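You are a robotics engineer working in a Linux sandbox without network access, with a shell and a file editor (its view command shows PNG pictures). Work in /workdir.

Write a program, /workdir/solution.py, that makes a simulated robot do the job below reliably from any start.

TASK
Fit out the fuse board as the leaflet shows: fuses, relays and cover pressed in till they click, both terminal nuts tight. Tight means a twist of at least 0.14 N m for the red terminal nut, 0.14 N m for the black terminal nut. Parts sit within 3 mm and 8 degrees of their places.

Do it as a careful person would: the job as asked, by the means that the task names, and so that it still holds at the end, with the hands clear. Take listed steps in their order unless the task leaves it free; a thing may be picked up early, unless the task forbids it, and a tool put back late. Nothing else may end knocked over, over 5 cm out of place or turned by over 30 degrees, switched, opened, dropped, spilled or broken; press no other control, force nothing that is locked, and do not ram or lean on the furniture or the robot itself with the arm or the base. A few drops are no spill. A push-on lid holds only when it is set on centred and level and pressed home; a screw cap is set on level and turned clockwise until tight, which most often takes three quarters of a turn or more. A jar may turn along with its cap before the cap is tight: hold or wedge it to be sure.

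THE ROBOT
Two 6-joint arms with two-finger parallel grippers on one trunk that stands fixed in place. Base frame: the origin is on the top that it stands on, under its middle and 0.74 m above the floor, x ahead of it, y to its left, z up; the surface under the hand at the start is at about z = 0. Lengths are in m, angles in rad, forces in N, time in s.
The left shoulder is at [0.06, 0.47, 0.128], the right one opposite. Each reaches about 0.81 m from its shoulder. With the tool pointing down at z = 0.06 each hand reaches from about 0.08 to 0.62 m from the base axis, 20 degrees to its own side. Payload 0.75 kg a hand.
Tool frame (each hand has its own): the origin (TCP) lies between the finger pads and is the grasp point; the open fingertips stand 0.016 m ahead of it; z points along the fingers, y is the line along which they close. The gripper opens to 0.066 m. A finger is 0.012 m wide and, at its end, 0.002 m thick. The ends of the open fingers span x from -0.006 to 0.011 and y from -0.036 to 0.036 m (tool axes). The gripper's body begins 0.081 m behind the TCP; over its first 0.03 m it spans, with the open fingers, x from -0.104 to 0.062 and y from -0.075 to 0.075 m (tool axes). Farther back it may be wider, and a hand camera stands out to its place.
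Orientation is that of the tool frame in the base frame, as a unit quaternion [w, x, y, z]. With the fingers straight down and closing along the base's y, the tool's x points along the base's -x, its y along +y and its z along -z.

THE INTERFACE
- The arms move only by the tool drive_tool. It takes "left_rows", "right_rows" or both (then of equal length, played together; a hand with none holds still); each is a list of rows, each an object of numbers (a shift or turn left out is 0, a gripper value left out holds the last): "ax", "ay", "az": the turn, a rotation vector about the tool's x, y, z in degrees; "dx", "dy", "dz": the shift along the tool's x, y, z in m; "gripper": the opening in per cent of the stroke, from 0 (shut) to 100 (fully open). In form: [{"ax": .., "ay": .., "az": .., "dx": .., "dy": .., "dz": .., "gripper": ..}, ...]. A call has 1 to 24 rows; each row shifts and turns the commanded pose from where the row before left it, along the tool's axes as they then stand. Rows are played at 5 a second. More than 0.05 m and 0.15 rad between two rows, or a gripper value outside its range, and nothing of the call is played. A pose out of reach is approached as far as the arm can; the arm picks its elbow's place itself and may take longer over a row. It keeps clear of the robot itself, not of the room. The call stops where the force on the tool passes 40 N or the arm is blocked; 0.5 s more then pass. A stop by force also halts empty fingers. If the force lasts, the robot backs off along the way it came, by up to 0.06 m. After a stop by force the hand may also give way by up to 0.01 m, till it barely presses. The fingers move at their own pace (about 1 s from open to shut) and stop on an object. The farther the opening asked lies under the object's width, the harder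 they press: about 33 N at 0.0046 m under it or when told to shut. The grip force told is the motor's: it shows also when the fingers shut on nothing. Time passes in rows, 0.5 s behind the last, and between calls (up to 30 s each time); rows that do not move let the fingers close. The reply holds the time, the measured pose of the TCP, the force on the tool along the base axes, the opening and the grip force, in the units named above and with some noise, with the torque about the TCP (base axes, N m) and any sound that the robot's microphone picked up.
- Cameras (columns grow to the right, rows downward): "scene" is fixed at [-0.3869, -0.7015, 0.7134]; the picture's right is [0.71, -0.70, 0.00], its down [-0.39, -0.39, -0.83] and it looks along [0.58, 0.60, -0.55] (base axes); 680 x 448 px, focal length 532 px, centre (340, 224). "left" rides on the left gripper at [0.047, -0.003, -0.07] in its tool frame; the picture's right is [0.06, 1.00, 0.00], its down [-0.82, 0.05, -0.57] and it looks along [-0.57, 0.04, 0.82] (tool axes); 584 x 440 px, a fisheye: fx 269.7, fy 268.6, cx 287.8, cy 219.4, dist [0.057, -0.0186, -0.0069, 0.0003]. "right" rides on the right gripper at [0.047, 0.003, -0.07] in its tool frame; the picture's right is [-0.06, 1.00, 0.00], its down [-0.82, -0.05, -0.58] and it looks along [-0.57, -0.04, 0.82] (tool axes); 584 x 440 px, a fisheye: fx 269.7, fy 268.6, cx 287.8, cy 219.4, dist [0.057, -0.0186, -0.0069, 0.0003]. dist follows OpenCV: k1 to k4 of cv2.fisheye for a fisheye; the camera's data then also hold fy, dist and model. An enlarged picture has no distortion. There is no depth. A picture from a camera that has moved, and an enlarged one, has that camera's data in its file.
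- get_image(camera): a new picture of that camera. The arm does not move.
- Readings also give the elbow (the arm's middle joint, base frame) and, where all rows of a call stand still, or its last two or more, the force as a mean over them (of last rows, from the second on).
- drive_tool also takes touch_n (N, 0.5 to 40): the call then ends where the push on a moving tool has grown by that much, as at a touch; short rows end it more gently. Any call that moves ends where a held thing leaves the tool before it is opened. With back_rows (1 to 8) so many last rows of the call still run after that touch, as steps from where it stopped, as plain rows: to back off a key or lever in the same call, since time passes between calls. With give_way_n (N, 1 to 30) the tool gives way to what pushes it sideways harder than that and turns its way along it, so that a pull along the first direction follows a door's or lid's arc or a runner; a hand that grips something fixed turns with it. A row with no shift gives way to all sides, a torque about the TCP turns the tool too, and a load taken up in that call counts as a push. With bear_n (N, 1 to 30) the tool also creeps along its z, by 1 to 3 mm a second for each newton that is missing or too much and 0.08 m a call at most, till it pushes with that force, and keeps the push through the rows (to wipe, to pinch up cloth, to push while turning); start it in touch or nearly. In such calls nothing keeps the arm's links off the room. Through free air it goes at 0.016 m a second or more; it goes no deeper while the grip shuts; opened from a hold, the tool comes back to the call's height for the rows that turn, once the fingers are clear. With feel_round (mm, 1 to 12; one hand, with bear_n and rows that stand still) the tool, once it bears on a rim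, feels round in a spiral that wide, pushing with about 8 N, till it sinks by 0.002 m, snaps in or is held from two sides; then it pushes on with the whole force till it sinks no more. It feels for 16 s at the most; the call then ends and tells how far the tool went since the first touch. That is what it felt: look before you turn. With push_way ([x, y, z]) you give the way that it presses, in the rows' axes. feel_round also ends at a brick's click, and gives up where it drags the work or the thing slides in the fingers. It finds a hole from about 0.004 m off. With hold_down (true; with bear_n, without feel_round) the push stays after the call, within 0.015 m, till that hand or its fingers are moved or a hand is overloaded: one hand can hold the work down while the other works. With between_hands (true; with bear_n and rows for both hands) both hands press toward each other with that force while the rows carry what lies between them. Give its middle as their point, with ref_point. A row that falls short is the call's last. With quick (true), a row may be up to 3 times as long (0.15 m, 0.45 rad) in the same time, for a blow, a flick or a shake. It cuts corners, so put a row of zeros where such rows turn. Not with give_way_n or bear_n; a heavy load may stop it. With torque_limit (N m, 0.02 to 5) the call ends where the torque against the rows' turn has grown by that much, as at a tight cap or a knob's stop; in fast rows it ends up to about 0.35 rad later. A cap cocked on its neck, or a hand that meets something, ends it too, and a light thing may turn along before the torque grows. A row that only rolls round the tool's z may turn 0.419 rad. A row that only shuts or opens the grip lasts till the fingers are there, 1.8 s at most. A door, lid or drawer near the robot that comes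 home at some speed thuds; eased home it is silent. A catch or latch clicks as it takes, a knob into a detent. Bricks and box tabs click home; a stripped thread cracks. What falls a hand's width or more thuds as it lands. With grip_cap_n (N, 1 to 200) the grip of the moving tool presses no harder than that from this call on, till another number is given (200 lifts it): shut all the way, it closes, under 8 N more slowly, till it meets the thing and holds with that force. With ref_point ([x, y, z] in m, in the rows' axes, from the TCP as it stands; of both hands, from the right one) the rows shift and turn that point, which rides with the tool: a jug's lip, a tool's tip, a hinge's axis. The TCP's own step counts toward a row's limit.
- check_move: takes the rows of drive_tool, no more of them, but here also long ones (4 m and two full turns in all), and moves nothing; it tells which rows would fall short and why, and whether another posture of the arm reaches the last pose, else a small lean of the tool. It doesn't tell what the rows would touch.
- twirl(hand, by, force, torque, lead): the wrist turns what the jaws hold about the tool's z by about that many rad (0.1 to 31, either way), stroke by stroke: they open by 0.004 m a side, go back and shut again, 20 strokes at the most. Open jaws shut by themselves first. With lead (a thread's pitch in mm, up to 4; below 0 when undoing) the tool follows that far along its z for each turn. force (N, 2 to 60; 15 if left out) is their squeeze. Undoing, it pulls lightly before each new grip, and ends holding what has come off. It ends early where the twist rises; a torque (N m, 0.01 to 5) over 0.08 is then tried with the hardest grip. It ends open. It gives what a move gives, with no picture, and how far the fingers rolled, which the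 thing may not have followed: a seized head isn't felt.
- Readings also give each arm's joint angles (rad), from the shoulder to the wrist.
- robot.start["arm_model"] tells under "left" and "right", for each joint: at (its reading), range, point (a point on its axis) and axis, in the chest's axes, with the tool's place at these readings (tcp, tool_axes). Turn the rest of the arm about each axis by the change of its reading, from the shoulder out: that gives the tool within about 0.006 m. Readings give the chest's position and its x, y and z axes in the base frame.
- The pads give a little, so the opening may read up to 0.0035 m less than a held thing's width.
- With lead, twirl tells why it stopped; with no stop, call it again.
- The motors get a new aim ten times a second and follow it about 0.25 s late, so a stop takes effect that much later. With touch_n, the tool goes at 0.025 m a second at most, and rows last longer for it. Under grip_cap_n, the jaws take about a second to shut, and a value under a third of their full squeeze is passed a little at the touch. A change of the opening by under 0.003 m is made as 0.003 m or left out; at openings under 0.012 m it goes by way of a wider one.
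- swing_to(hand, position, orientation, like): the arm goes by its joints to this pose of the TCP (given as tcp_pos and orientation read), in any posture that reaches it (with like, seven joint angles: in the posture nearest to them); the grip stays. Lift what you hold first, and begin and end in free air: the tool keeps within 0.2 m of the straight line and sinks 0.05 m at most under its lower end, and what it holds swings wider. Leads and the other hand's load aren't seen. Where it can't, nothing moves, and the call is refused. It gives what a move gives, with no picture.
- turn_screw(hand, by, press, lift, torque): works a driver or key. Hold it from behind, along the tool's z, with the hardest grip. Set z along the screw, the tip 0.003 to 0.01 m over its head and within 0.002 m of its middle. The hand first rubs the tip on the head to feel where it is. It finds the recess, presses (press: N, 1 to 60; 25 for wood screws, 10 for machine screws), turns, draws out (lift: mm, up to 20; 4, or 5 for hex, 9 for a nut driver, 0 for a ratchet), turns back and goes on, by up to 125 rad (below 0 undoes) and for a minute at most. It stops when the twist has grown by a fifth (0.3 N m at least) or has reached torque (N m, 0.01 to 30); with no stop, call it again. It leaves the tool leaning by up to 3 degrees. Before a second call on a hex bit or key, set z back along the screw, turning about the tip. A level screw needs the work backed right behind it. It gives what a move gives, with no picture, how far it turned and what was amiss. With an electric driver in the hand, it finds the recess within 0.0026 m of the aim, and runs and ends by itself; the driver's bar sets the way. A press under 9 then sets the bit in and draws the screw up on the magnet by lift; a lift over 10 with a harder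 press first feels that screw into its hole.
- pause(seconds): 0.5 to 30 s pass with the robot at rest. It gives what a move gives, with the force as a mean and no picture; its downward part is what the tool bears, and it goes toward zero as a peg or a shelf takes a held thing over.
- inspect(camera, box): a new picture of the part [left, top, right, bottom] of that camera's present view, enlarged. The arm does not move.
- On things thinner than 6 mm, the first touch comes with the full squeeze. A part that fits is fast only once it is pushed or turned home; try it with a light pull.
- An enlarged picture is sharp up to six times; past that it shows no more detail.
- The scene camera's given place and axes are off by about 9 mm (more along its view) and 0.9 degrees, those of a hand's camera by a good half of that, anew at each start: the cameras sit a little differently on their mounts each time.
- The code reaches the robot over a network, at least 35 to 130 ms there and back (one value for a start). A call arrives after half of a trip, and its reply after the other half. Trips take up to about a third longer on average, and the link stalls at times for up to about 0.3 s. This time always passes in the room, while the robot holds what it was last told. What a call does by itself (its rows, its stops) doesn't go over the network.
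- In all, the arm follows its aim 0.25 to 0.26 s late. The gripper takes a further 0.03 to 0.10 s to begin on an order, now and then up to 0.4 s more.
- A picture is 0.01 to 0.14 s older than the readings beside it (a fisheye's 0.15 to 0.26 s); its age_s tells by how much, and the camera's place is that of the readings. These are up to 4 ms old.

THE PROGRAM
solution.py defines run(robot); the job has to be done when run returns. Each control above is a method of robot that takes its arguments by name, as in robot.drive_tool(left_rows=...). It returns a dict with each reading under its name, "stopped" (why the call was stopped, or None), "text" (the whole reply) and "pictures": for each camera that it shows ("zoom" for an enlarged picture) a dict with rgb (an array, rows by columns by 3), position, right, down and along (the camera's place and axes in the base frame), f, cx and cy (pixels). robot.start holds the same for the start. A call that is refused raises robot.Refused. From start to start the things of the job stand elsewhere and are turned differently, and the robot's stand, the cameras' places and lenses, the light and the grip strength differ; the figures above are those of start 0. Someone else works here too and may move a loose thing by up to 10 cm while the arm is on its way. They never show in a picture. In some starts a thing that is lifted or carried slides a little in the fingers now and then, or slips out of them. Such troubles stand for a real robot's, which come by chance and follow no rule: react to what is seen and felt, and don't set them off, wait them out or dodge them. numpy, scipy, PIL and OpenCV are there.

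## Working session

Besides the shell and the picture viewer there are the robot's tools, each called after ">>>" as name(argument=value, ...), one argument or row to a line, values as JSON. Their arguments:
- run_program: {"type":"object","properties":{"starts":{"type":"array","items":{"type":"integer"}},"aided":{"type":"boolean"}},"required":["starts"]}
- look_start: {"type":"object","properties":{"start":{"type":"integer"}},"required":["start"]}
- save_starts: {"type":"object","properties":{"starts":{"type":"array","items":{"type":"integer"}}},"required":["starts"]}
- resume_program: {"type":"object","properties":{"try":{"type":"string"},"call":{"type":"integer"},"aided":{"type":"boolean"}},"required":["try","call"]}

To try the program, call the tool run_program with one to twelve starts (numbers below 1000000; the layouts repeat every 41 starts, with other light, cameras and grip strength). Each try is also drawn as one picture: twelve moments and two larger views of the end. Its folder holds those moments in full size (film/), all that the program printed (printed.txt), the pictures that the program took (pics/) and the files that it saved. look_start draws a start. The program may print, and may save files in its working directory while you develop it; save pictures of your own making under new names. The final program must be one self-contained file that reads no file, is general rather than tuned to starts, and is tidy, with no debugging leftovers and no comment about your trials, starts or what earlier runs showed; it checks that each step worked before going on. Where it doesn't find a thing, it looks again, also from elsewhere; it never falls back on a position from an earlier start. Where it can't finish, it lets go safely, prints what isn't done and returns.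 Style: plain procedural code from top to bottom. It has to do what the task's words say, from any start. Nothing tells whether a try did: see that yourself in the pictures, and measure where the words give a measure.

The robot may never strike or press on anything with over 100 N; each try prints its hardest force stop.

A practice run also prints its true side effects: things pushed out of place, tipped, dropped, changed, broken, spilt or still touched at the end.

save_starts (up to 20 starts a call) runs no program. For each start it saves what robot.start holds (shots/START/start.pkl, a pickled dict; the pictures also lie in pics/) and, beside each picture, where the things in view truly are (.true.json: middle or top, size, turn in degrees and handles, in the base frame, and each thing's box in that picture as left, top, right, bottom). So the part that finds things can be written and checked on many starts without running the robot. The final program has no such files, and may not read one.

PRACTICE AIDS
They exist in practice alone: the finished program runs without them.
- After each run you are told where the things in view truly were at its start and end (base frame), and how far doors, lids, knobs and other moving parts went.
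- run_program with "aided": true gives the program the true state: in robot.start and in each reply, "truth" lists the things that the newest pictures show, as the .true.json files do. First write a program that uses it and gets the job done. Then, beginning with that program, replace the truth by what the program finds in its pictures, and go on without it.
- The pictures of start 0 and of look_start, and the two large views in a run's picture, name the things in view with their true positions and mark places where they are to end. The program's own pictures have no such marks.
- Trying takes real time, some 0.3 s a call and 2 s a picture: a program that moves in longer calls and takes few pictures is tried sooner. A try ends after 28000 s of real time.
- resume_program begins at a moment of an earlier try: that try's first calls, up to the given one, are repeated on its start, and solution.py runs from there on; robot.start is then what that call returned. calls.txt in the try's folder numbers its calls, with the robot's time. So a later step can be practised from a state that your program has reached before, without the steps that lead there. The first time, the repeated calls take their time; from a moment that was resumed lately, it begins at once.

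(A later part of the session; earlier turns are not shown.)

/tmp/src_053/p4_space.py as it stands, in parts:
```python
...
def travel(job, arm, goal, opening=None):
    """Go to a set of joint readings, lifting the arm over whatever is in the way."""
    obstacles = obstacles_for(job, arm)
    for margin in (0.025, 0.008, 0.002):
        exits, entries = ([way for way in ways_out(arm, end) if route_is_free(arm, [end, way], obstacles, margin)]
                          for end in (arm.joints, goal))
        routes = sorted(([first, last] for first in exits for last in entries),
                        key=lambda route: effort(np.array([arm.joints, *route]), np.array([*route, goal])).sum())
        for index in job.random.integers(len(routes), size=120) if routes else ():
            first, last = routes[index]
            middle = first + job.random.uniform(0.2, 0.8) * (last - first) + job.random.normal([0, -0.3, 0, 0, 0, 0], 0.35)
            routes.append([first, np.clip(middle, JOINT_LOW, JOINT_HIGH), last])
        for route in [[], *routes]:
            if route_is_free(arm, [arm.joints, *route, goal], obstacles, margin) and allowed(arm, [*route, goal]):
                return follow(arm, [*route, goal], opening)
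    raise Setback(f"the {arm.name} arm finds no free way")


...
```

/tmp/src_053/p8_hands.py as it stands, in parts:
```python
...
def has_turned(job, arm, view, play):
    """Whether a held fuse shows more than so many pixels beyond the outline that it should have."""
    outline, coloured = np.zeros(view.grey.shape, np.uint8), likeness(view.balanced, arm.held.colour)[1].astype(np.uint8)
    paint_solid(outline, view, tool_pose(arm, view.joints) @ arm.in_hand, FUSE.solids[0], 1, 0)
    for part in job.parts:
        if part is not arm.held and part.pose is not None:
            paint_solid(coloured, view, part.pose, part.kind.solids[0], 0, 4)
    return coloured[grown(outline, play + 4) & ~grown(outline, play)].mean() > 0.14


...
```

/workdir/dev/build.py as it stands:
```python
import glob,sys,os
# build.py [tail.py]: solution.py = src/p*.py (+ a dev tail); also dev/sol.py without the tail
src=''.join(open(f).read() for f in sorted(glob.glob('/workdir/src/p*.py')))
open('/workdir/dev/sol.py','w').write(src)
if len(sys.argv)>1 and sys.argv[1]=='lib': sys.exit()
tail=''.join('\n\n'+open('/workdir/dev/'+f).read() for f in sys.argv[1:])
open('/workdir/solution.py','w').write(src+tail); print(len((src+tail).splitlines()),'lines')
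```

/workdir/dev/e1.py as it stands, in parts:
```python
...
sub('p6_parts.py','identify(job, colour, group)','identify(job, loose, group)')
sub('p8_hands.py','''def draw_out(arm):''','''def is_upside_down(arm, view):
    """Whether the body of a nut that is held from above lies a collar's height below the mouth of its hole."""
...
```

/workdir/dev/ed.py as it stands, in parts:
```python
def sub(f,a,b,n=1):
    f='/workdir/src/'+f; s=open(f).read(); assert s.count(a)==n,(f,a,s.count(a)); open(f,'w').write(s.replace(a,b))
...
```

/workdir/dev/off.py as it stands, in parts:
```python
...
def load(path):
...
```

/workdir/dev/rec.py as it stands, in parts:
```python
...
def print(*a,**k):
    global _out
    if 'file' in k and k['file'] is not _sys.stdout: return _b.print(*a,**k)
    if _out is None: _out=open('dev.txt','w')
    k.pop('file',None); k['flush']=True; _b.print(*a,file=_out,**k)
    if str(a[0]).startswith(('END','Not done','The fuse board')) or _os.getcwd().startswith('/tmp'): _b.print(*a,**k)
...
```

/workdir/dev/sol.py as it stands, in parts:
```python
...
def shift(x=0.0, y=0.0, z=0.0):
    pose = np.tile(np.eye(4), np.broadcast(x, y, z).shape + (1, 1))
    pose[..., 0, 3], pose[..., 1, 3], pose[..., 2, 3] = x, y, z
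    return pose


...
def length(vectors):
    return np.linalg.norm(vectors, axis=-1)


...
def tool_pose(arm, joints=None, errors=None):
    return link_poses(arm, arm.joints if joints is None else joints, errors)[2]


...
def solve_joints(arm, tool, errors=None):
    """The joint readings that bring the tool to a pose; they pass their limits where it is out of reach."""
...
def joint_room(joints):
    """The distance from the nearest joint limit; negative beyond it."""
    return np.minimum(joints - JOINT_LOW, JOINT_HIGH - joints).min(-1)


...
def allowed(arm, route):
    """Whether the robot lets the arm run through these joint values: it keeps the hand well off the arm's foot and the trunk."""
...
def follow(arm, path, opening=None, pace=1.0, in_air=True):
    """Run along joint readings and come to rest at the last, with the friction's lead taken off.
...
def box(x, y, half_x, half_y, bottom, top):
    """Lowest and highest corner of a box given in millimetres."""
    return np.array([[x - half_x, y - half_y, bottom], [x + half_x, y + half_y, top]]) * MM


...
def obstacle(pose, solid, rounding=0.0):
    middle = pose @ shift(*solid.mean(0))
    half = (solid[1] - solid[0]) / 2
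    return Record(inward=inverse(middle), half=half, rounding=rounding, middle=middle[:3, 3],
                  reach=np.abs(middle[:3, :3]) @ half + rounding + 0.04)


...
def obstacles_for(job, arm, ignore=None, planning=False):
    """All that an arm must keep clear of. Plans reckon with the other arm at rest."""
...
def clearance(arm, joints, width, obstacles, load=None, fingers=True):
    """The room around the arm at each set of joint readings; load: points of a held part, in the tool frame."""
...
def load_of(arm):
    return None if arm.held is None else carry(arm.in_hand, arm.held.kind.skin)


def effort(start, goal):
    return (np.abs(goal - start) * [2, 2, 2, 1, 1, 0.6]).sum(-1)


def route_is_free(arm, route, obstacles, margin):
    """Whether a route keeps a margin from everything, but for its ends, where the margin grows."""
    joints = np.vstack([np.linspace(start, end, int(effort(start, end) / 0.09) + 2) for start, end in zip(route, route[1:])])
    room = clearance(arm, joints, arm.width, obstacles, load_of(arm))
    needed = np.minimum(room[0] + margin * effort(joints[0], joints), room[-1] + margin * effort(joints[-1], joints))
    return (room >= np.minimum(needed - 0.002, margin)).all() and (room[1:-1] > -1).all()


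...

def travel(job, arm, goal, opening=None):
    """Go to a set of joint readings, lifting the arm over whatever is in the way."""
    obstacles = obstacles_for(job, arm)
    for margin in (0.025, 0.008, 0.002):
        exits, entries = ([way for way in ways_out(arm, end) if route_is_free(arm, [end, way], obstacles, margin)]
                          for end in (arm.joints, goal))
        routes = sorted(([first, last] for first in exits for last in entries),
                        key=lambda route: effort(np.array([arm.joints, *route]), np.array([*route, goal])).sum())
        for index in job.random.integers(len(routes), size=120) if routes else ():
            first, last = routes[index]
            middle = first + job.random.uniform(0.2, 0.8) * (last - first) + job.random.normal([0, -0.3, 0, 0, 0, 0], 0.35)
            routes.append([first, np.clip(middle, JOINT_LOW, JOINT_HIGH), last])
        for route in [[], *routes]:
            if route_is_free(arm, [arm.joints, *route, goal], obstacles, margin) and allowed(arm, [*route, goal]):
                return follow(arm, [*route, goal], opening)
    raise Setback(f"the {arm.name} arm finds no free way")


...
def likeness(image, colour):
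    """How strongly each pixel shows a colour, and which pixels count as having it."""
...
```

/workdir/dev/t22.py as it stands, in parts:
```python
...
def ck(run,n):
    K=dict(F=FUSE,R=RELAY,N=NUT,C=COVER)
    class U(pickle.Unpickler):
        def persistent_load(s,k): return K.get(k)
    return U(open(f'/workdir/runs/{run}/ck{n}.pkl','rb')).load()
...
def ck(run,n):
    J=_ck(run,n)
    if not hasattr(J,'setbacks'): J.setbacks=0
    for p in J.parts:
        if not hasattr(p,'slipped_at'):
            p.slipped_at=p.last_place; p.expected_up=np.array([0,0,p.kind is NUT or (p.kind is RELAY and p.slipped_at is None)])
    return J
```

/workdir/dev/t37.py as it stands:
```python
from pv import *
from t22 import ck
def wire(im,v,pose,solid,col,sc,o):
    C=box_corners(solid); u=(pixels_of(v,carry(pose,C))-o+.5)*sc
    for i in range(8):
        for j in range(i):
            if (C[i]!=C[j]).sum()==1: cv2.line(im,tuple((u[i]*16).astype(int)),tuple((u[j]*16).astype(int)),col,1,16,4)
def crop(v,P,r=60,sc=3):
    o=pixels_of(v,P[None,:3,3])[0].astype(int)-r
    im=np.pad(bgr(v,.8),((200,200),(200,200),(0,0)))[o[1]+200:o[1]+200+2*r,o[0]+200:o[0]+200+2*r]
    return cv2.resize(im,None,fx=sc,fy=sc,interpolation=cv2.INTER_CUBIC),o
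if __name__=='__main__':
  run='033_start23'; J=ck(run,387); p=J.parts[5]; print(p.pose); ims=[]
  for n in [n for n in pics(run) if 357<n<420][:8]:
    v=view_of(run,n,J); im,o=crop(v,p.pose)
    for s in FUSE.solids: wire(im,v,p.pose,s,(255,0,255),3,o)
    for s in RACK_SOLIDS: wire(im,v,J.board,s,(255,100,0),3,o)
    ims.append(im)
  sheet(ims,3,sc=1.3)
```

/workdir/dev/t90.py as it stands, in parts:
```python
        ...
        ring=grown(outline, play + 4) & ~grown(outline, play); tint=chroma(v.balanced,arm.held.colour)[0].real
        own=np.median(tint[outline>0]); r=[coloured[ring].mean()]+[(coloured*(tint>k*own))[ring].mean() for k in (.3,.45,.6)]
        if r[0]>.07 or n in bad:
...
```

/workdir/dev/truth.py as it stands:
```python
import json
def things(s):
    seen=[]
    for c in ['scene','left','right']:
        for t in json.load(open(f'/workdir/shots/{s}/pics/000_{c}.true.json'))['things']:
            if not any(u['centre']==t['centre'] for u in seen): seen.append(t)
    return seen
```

```bash
cd /workdir/dev; sed -i 's/r=\[coloured\[ring\].mean()\]+\[(coloured\*(tint>k\*own))\[ring\].mean() for k in (.3,.45,.6)\]/r=[coloured[ring].mean(),(coloured*v.free)[ring].mean(),v.free[ring].mean(),(coloured*v.free*(tint>.3*own))[ring].mean()]/' t90.py; (timeout 500 python3 t90.py 053_start193 052_start168 052_start177 053_start190 > /tmp/a1.txt 2>&1 &  timeout 500 python3 t90.py 042_start105 042_start82 042_start84 042_start89 053_start201 > /tmp/a2.txt 2>&1; wait); cat /tmp/a1.txt /tmp/a2.txt; python3 -c "
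import cv2,numpy as np
a=cv2.imread('/workdir/view/t90_053_start193.png');b=cv2.imread('/workdir/view/t90_042_start105.png');cv2.imwrite('/workdir/view/a.png',np.vstack([a,b]))"
```

```text
053_start193 876 yellow w 8 3 own 0.31 [0.15 0.   0.39 0.  ] BAD
053_start193 1084 yellow w 8 3 own 0.33 [0.15 0.   0.41 0.  ] BAD
053_start193 1281 yellow w 8 3 own 0.23 [0.19 0.   0.38 0.  ] BAD
053_start193 1473 yellow w 8 3 own 0.21 [0.31 0.   0.35 0.  ] BAD
053_start193 1805 yellow w 8 3 own 0.34 [0.2  0.   0.39 0.  ] BAD
053_start193 2007 yellow w 8 3 own 0.30 [0.13 0.   0.38 0.  ] 
053_start193 2009 yellow w 8 3 own 0.31 [0.14 0.   0.39 0.  ] 
053_start193 2080 orange w 28 8 own 0.48 [0.25 0.23 0.73 0.23] BAD
052_start168 71 blue w 28 3 own 0.27 [0.08 0.08 0.79 0.08] 
052_start168 73 blue w 28 3 own 0.28 [0.09 0.08 0.79 0.08] 
052_start168 82 blue w 28 3 own 0.27 [0.23 0.21 0.8  0.21] BAD
052_start177 117 orange w 28 3 own 0.48 [0.24 0.23 0.68 0.19] BAD
042_start105 340 yellow w 28 3 own 0.43 [0.26 0.22 0.69 0.22] BAD
042_start82 119 blue w 28 3 own 0.33 [0.23 0.23 0.7  0.21] BAD
042_start84 359 green w 28 3 own 0.24 [0.25 0.25 0.77 0.25] BAD
042_start84 575 orange w 28 8 own 0.51 [0.1  0.1  0.78 0.03] 
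042_start84 577 orange w 28 3 own 0.50 [0.26 0.25 0.79 0.21] BAD
042_start89 88 blue w 28 8 own 0.26 [0.08 0.08 0.71 0.08] 
042_start89 90 blue w 28 3 own 0.28 [0.27 0.25 0.72 0.25] BAD
042_start89 154 blue w 28 8 own 0.27 [0.25 0.22 0.74 0.22] BAD
```

View /workdir/view/a.png

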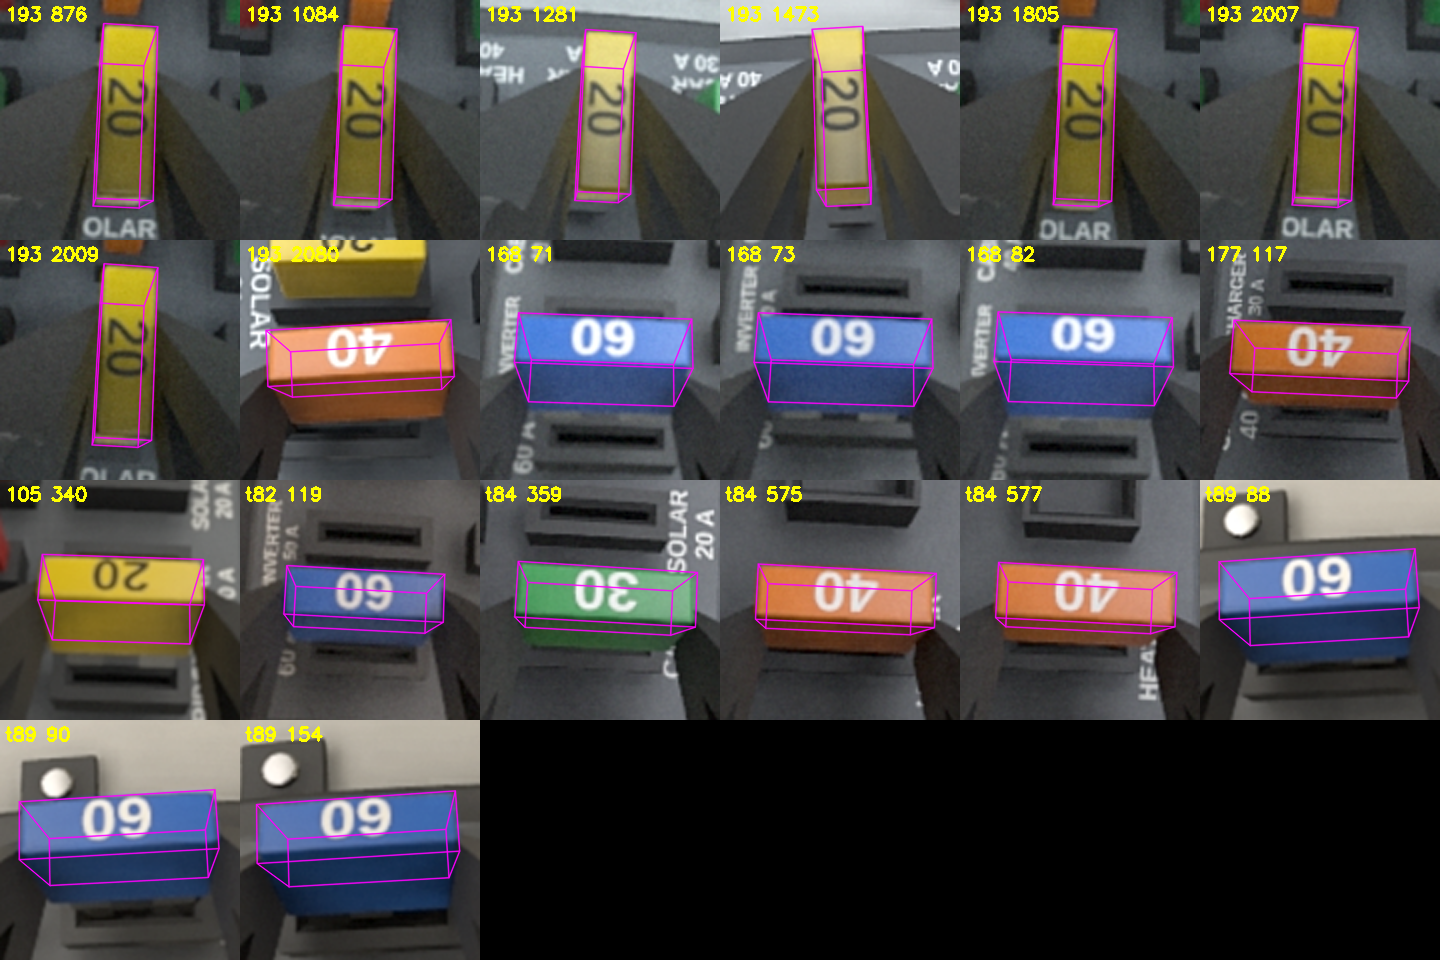

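```bash
cd /workdir/dev; python3 - <<'E'
from ed import *
sub('p8_hands.py',"""    outline, coloured = np.zeros(view.grey.shape, np.uint8), likeness(view.balanced, arm.held.colour)[1].astype(np.uint8)""",
"""    outline, coloured = np.zeros(view.grey.shape, np.uint8), likeness(view.balanced, arm.held.colour)[1] * view.free""",1)
E
cat > t91.py <<'E'
from off import *
R=[]
for run in sorted(glob.glob('/workdir/runs/05[23]_*')):
    M=pickle.load(open(run+'/moves.pkl','rb'))
    for m in M:
        if m['held'] and 'travel' in m['who']:
            arm=Record(shoulder=shift(.06,.47*(1 if m['arm']=='left' else -1),.128),errors=m['errors'])
            P=np.vstack([m['j0'],m['aims']]); J=np.vstack([np.linspace(a,b,20) for a,b in zip(P,P[1:])]); T=tool_pose(arm,J)[:,:3,3]
            R.append((T[:,2].max(),T[:,0].min(),np.abs(T[:,1]).max(),T[0,2],T[-1,2],'set_down' in m['who'],effort(P[:-1],P[1:]).sum(),effort(P[0],P[-1]),T[-1,0],int(run.split('start')[1]),m['n']))
R=np.array(R); print(len(R))
for k in (0,1):
    S=R[R[:,5]==k]; print('set_down' if k else 'put_in',len(S))
    for c,n in enumerate(['zmax','xmin','ymax','z0','z1']): print('  ',n,np.percentile(S[:,c],[0,10,25,50,75,90,100])*1000)
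    print('   goal x',np.unique(np.round(S[:,8]/.025)*25,return_counts=True))
np.set_printoptions(precision=3); print(R[np.argsort(-R[:,0])[:25]])
E
python3 t91.py; for f in ../runs/0{29,37,42}_*/log.txt; do grep -H "left the tool" $f | cut -c1-230; done
```

```text
442
put_in 311
   zmax [ 89.63 121.35 148.24 171.83 188.43 289.98 737.68]
   xmin [-23.95 110.87 159.5  214.7  296.57 343.1  400.12]
   ymax [ 11.25  81.01 122.29 186.13 287.3  365.05 563.79]
   z0 [ 51.58  55.77  57.06  58.35  60.8   76.08 106.56]
   z1 [ 84.8   84.8   90.46  94.29  95.95  99.8  117.32]
   goal x (array([225., 250., 275., 300., 325., 350., 375., 400.]), array([10,  3, 37, 18, 95, 47, 61, 40]))
set_down 131
   zmax [ 52.33  54.7   56.2   70.86 135.02 207.54 530.91]
   xmin [ 46.51  95.63 120.81 172.49 242.17 424.93 499.42]
   ymax [  2.18  46.54 119.87 174.99 259.92 344.99 517.68]
   z0 [ 47.4   53.79  55.03  56.31  59.08  68.06 123.91]
   z1 [45.62 47.28 47.31 47.8  48.85 49.97 59.52]
   goal x (array([ 75., 100., 125., 150., 175., 200., 225., 250., 300., 400., 425., 450., 475., 500.]), array([ 1, 19, 19,  9, 19,  6, 24,  2,  2,  2,  5,  5, 12,  6]))
[[   0.738    0.118    0.254    0.061    0.09     0.      12.098    4.944    0.228  193.    1804.   ]
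 [   0.531    0.127    0.103    0.055    0.048    1.       8.431    2.277    0.147  177.     307.   ]
 [   0.504    0.099    0.435    0.062    0.09     0.      13.516    8.432    0.228  193.     875.   ]
 [   0.451    0.303    0.372    0.104    0.117    0.       6.546    5.473    0.36   165.     860.   ]
 [   0.442    0.293    0.202    0.052    0.05     1.       6.228    6.022    0.294  185.     154.   ]
 [   0.441    0.314    0.283    0.104    0.117    0.       6.715    6.489    0.366  189.     840.   ]
 [   0.439    0.228    0.155    0.057    0.05     1.       5.796    5.38     0.23   185.      78.   ]
 [   0.429    0.281    0.353    0.06     0.095    0.       6.312    3.791    0.333  168.     252.   ]
 [   0.413    0.116    0.234    0.058    0.094    0.       7.259    5.154    0.379  184.     172.   ]
 [   0.398    0.244    0.372    0.056    0.095    0.       9.004    6.476    0.287  179.     430.   ]
 [   0.396    0.116    0.157    0.112    0.052    1.       6.517    5.029    0.118  193.    1809.   ]
 [   0.343    0.339    0.314    0.056    0.096    0.       5.602    5.258    0.341  180.     501.   ]
 [   0.32     0.318    0.262    0.077    0.097    0.       6.844    6.61     0.332  172.     524.   ]
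 [   0.318    0.308    0.145    0.082    0.099    0.       4.606    3.981    0.388  188.     399.   ]
 [   0.317    0.105    0.12     0.055    0.047    1.       4.663    2.368    0.105  193.    2044.   ]
 [   0.311    0.343    0.284    0.106    0.117    0.       5.108    4.877    0.359  185.     712.   ]
 [   0.31     0.344    0.287    0.105    0.117    0.       5.79     5.561    0.36   174.     855.   ]
 [   0.309    0.338    0.346    0.105    0.117    0.       5.793    5.563    0.355  184.     809.   ]
 [   0.308    0.236    0.21     0.058    0.095    0.       6.578    6.353    0.381  173.     248.   ]
 [   0.307    0.28     0.219    0.056    0.096    0.       5.776    5.146    0.335  185.     304.   ]
 [   0.307    0.388    0.145    0.076    0.102    0.       3.897    3.551    0.388  203.     470.   ]
 [   0.302    0.205    0.161    0.057    0.096    0.       7.888    7.669    0.332  173.     476.   ]
 [   0.302    0.207    0.22     0.058    0.096    0.       5.833    5.158    0.337  177.     501.   ]
 [   0.301    0.169    0.082    0.055    0.096    0.       6.287    6.025    0.336  183.     197.   ]
 [   0.299    0.346    0.417    0.103    0.117    0.       4.4      3.759    0.363  203.     679.   ]]
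../runs/029_start3/log.txt:285 604.5 drive_tool right roll_to<run<_run_code<_run_module_as_main {'right_rows': 1} [0.3833, -0.0045, 0.0509] [2.2, 2.9, 1.3] [-0.09, 0.06, 0.03] 0.0 ['stopped in row 1 (right hand): the held thing le
../runs/037_start1/log.txt:368 638.7 drive_tool left travel<put_in<fit_part<g {'left_rows': 21} [0.4155, 0.3589, 0.1351] [1.2, -1.1, 1.0] [0.0, 0.1, 0.11] 0.0 ['heard: thud, thud, thud', 'stopped in row 7 (left hand): the held thi
../runs/037_start7/log.txt:238 432.7 drive_tool left press_home<g<put_in<fit_part<g {'left_rows': 2} [0.284, 0.096, 0.0419] [-0.8, 1.6, 1.3] [-0.07, 0.07, 0.0] 0.0 ['stopped in row 2 (left hand): the held thing left the tool; the 
../runs/042_start121/log.txt:972 1516.2 drive_tool right g<travel<put_in<fit_part {'right_rows': 18} [0.3595, -0.0698, 0.1153] [-0.8, -0.4, -0.8] [0.11, -0.14, 0.0] 0.0 ['stopped in row 18 (right hand): the held thing left the too
../runs/042_start87/log.txt:258 454.9 drive_tool left g<glide<rise<free_hands {'left_rows': 6} [0.247, 0.1699, 0.0785] [0.2, 1.7, -0.8] [-0.02, -0.05, -0.01] 0.0 ['stopped in row 5 (left hand): the held thing left the tool; the co
../runs/042_start87/log.txt:361 540.6 drive_tool left g<glide<rise<free_hands {'left_rows': 5} [0.2589, 0.1814, 0.0838] [-0.7, 1.8, 0.2] [0.0, 0.08, -0.02] 0.0 ['stopped in row 4 (left hand): the held thing left the tool; the comm
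```

```bash
cd /workdir/dev; python3 - <<'E'
from ed import *
sub('p4_space.py','''def travel(job, arm, goal, opening=None):
    """Go to a set of joint readings, lifting the arm over whatever is in the way."""
''','''def kept_low(arm, route, obstacles):
    """A route in short legs that are let down as far as there is ample room, also for loose parts that may have moved."""
    legs = np.vstack([np.linspace(start, end, min(int(effort(start, end) / 0.7), 5) + 2)[1:]
                      for start, end in zip([arm.joints, *route], route)])
    obstacles = obstacles + [obstacle(np.eye(4), box(300, 0, 500, 800, -40, 40))]
    for _ in range(25):
        lower = solve_joints(arm, shift(z=-0.015) @ tool_pose(arm, legs))
        roomy = (clearance(arm, lower, arm.width, obstacles, load_of(arm)) > 0.03) & (joint_room(lower) > 0) & (effort(legs, lower) < 0.4)
        legs[roomy] = lower[roomy]
    return [*legs[:-1], route[-1]]


def travel(job, arm, goal, opening=None):
    """Go to a set of joint readings, lifting the arm over whatever is in the way. A part is carried low."""
''')
sub('p4_space.py','''            if route_is_free(arm, [arm.joints, *route, goal], obstacles, margin) and allowed(arm, [*route, goal]):
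                return follow(arm, [*route, goal], opening)
''','''            if is_open([*route, goal], margin):
                low = kept_low(arm, [*route, goal], obstacles) if arm.held else None
                return follow(arm, low if low and is_open(low, margin) else [*route, goal], opening)
''')
sub('p4_space.py','''    obstacles = obstacles_for(job, arm)
    for margin in (0.025, 0.008, 0.002):
''','''    obstacles = obstacles_for(job, arm)

    def is_open(route, margin):
        return route_is_free(arm, [arm.joints, *route], obstacles, margin) and allowed(arm, route)

    for margin in (0.025, 0.008, 0.002):
''')
E
python3 build.py lib; cat > t92.py <<'E'
from t37 import *
import sol,re
class R:
    Refused=KeyError
    def check_move(s,**k): return {'text':'ok'}
out=[]
sol.follow=lambda arm,path,*a,**k: out.append(np.array([arm.joints,*path]))
def dense(arm,P): return tool_pose(arm,np.vstack([np.linspace(a,b,max(int(effort(a,b)/.05),2)) for a,b in zip(P,P[1:])]))[:,:3,3]
S=[]
for run in sys.argv[1:]:
    M=pickle.load(open(f'/workdir/runs/{run}/moves.pkl','rb')); st,D=pickle.load(open(f'/workdir/runs/{run}/views.pkl','rb'))
    txt=open(f'/workdir/runs/{run}/dev.txt').read(); P=[(int(a),int(b)) for a,b in re.findall(r'PART (\d+) .* (\d+)@',txt)]
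    for m in M:
        if m['held'] and 'travel' in m['who']:
            i,c=[p for p in P if p[1]<m['n']][-1]; J=ck(run,c); arm=J.arms[m['arm']=='right']; d=[d for d in D if d['n']<m['n']][-1]
            for a in J.arms: a.robot=R(); a.joints=a.rest; a.verdicts={}
            arm.errors=m['errors']; arm.held=J.parts[i]; arm.in_hand=d['in_hand']; arm.width=d['width']; arm.joints=arm.aim=m['j0']
            k=sol.kept_low; out.clear()
            try:
                J.random=np.random.default_rng(0); sol.kept_low=lambda *a:None; sol.travel(J,arm,m['aims'][-1]); sol.kept_low=k; J.random=np.random.default_rng(0); t=time.time(); sol.travel(J,arm,m['aims'][-1]); t=time.time()-t
            except Setback: sol.kept_low=k; continue
            a,b=(dense(arm,p) for p in out); S.append((a[:,2].max(),b[:,2].max(),a[:,2].mean(),b[:,2].mean(),len(out[0])==len(out[1]),effort(out[0][:-1],out[0][1:]).sum(),effort(out[1][:-1],out[1][1:]).sum(),t,i))
S=np.array(S); np.set_printoptions(precision=3); print(len(S),S.mean(0)); print(np.percentile(S[:,:4],[50,75,90,100],axis=0)); print(S[np.argsort(-S[:,0])[:16]])
E
timeout 500 python3 t92.py 053_start182 053_start185 053_start193 053_start189 053_start184 052_start177
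```

```text
114 [0.178 0.147 0.12  0.107 0.246 5.024 5.439 0.368 5.316]
[[0.159 0.121 0.112 0.099]
 [0.193 0.17  0.135 0.115]
 [0.312 0.277 0.202 0.153]
 [0.55  0.55  0.292 0.285]]
[[ 0.55   0.55   0.27   0.27   1.    13.733 13.733  2.262  6.   ]
 [ 0.505  0.505  0.274  0.274  1.     9.133  9.133  1.196  6.   ]
 [ 0.486  0.486  0.285  0.285  1.    11.466 11.466  1.593  6.   ]
 [ 0.481  0.181  0.292  0.108  0.     9.662 17.972  0.241  5.   ]
 [ 0.445  0.445  0.27   0.27   1.     6.569  6.569  0.5   12.   ]
 [ 0.437  0.437  0.248  0.248  1.     9.341  9.341  1.376  6.   ]
 [ 0.435  0.285  0.229  0.132  0.     6.102  8.127  0.324  2.   ]
 [ 0.432  0.297  0.217  0.133  0.     5.66   7.864  0.54   1.   ]
 [ 0.405  0.135  0.187  0.11   0.     7.126 13.029  0.86   3.   ]
 [ 0.315  0.195  0.207  0.173  0.     4.957  6.565  0.474 12.   ]
 [ 0.314  0.194  0.206  0.172  0.     5.643  7.038  0.431 12.   ]
 [ 0.313  0.133  0.207  0.099  0.     4.536  7.236  0.728  7.   ]
 [ 0.311  0.311  0.149  0.149  1.     5.626  5.626  0.433  4.   ]
 [ 0.297  0.297  0.183  0.183  1.     4.807  4.807  0.316  8.   ]
 [ 0.296  0.121  0.146  0.105  0.     6.423  9.624  0.396  2.   ]
 [ 0.292  0.292  0.128  0.128  1.     5.691  5.691  0.349  7.   ]]
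```

```bash
cd /workdir/runs; python3 - <<'E'
import glob,re,numpy as np
R=[]
for f in sorted(glob.glob('*/dev.txt')):
    t=open(f).read()
    for m in re.finditer(r'PART (\d+) [^\n]*\n((?:(?!PART).)*?)DROP \S+ \[([^\]]*)\].*?exam \S+ \(array\(\[([^\]]*)\]',t,re.S):
        a=np.array(m[3].split(),float); b=np.array(m[4].replace(',',' ').split(),float); R.append((int(m[1]),a[2],np.hypot(*(a-b)[:2])))
R=np.array(R); np.set_printoptions(precision=0,suppress=True); print(len(R)); print(R[np.argsort(R[:,1])].T)
E
```

```text
50
[[  0.   7.   7.   3.   5.  11.   3.   1.  10.  10.  10.   7.   5.  11.
   10.   4.  11.   0.   3.   9.  10.   9.   9.  11.  11.   8.   8.   7.
   11.   3.   8.   1.  12.  11.   9.   8.  10.   8.   8.   7.   9.  12.
    8.  12.  12.   9.  12.   9.  12.   8.]
 [ 36.  39.  40.  40.  44.  47.  50.  61.  71.  73.  76.  78.  78.  79.
   80.  84.  85.  86.  87.  90.  90.  92.  98. 106. 114. 115. 121. 121.
  123. 123. 125. 126. 127. 130. 136. 139. 141. 143. 147. 148. 149. 150.
  155. 157. 158. 188. 216. 252. 255. 290.]
 [ 14.  43.   5.  29.   2.  45.   2. 129.   3.   4. 124. 101. 148.  26.
   70.  46.  31.  81.  49. 553. 183.  22. 196.   2.  15.  97. 162.  39.
  157.  74.  58. 159.  19.  92. 281. 199.  36.   3. 205. 131.  44.  16.
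  335.  19.   9. 120.  52. 322.   9.  60.]]
```

```bash
cd /workdir/dev; cp /tmp/src_053/p4_space.py ../src/p4_space.py; python3 - <<'E'
from ed import *
sub('p4_space.py','''def travel(job, arm, goal, opening=None):
    """Go to a set of joint readings, lifting the arm over whatever is in the way."""
''','''def route_cost(arm, route):
    """The effort of a route; with a part in the hand, also its height."""
    route = np.array(route)
    heights = tool_pose(arm, np.linspace(route[1], route[-2], 5))[:, 2, 3]
    return effort(route[:-1], route[1:]).sum() + (30 * length(heights) if arm.held else 0)


def travel(job, arm, goal, opening=None):
    """Go to a set of joint readings, lifting the arm over whatever is in the way."""
''')
sub('p4_space.py','''        routes = sorted(([first, last] for first in exits for last in entries),
                        key=lambda route: effort(np.array([arm.joints, *route]), np.array([*route, goal])).sum())
''','''        routes = sorted(([first, last] for first in exits for last in entries), key=lambda route: route_cost(arm, [arm.joints, *route, goal]))
''')
E
python3 build.py lib; sed -e 's/k=sol.kept_low/k=sol.route_cost/; s/sol.kept_low=lambda \*a:None/sol.route_cost=lambda a,r:effort(np.array(r[:-1]),np.array(r[1:])).sum()/; s/sol.kept_low=k/sol.route_cost=k/g' t92.py > t93.py; timeout 500 python3 t93.py 053_start182 053_start185 053_start193 053_start189 053_start184 052_start177
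```

```text
114 [0.178 0.142 0.12  0.105 0.991 5.024 5.213 0.399 5.316]
[[0.159 0.125 0.112 0.097]
 [0.193 0.167 0.135 0.11 ]
 [0.312 0.207 0.202 0.177]
 [0.55  0.502 0.292 0.33 ]]
[[ 0.55   0.38   0.27   0.217  1.    13.733  9.947  1.455  6.   ]
 [ 0.505  0.373  0.274  0.225  0.     9.133  7.632  3.284  6.   ]
 [ 0.486  0.303  0.285  0.199  1.    11.466 14.762  1.407  6.   ]
 [ 0.481  0.502  0.292  0.33   1.     9.662  9.344  0.185  5.   ]
 [ 0.445  0.203  0.27   0.169  1.     6.569  6.64   1.243 12.   ]
 [ 0.437  0.482  0.248  0.311  1.     9.341  9.995  2.129  6.   ]
 [ 0.435  0.092  0.229  0.086  1.     6.102  6.706  0.323  2.   ]
 [ 0.432  0.117  0.217  0.1    1.     5.66   6.035  0.552  1.   ]
 [ 0.405  0.405  0.187  0.187  1.     7.126  7.126  0.862  3.   ]
 [ 0.315  0.203  0.207  0.179  1.     4.957  5.349  1.246 12.   ]
 [ 0.314  0.203  0.206  0.179  1.     5.643  6.053  0.963 12.   ]
 [ 0.313  0.263  0.207  0.202  1.     4.536  4.768  0.825  7.   ]
 [ 0.311  0.189  0.149  0.098  1.     5.626  6.38   0.656  4.   ]
 [ 0.297  0.129  0.183  0.118  1.     4.807  5.257  0.308  8.   ]
 [ 0.296  0.207  0.146  0.107  1.     6.423  6.862  0.622  2.   ]
 [ 0.292  0.166  0.128  0.091  1.     5.691  6.139  0.424  7.   ]]
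```

```bash
cd /workdir/dev; (timeout 500 python3 -u mock.py 23 2>&1 | tail -3 > /tmp/m1.txt &  timeout 500 python3 -u mock.py 30 2>&1 | tail -3 > /tmp/m2.txt; wait); cat /tmp/m1.txt /tmp/m2.txt; python3 build.py rec.py xd.py; rm -rf /tmp/src_054; cp -r ../src /tmp/src_054
```

```text
The fuse board is fitted out.
END t 1061.5000000000825 calls 1063 pics 134 {'thud': 0, 'pop': 0, 'crack': 0, 'left the tool': 0, 'snap': 11} setbacks 0 MB 449 cpu 246
== start 23 seated 13 calls 479 pics 134 t 1062 real 247 MB 449 checks 450
The fuse board is fitted out.
END t 954.9000000000636 calls 879 pics 121 {'thud': 0, 'pop': 0, 'crack': 0, 'left the tool': 0, 'snap': 10} setbacks 0 MB 427 cpu 94
== start 30 seated 13 calls 439 pics 121 t 955 real 95 MB 427 checks 319
2075 lines
```

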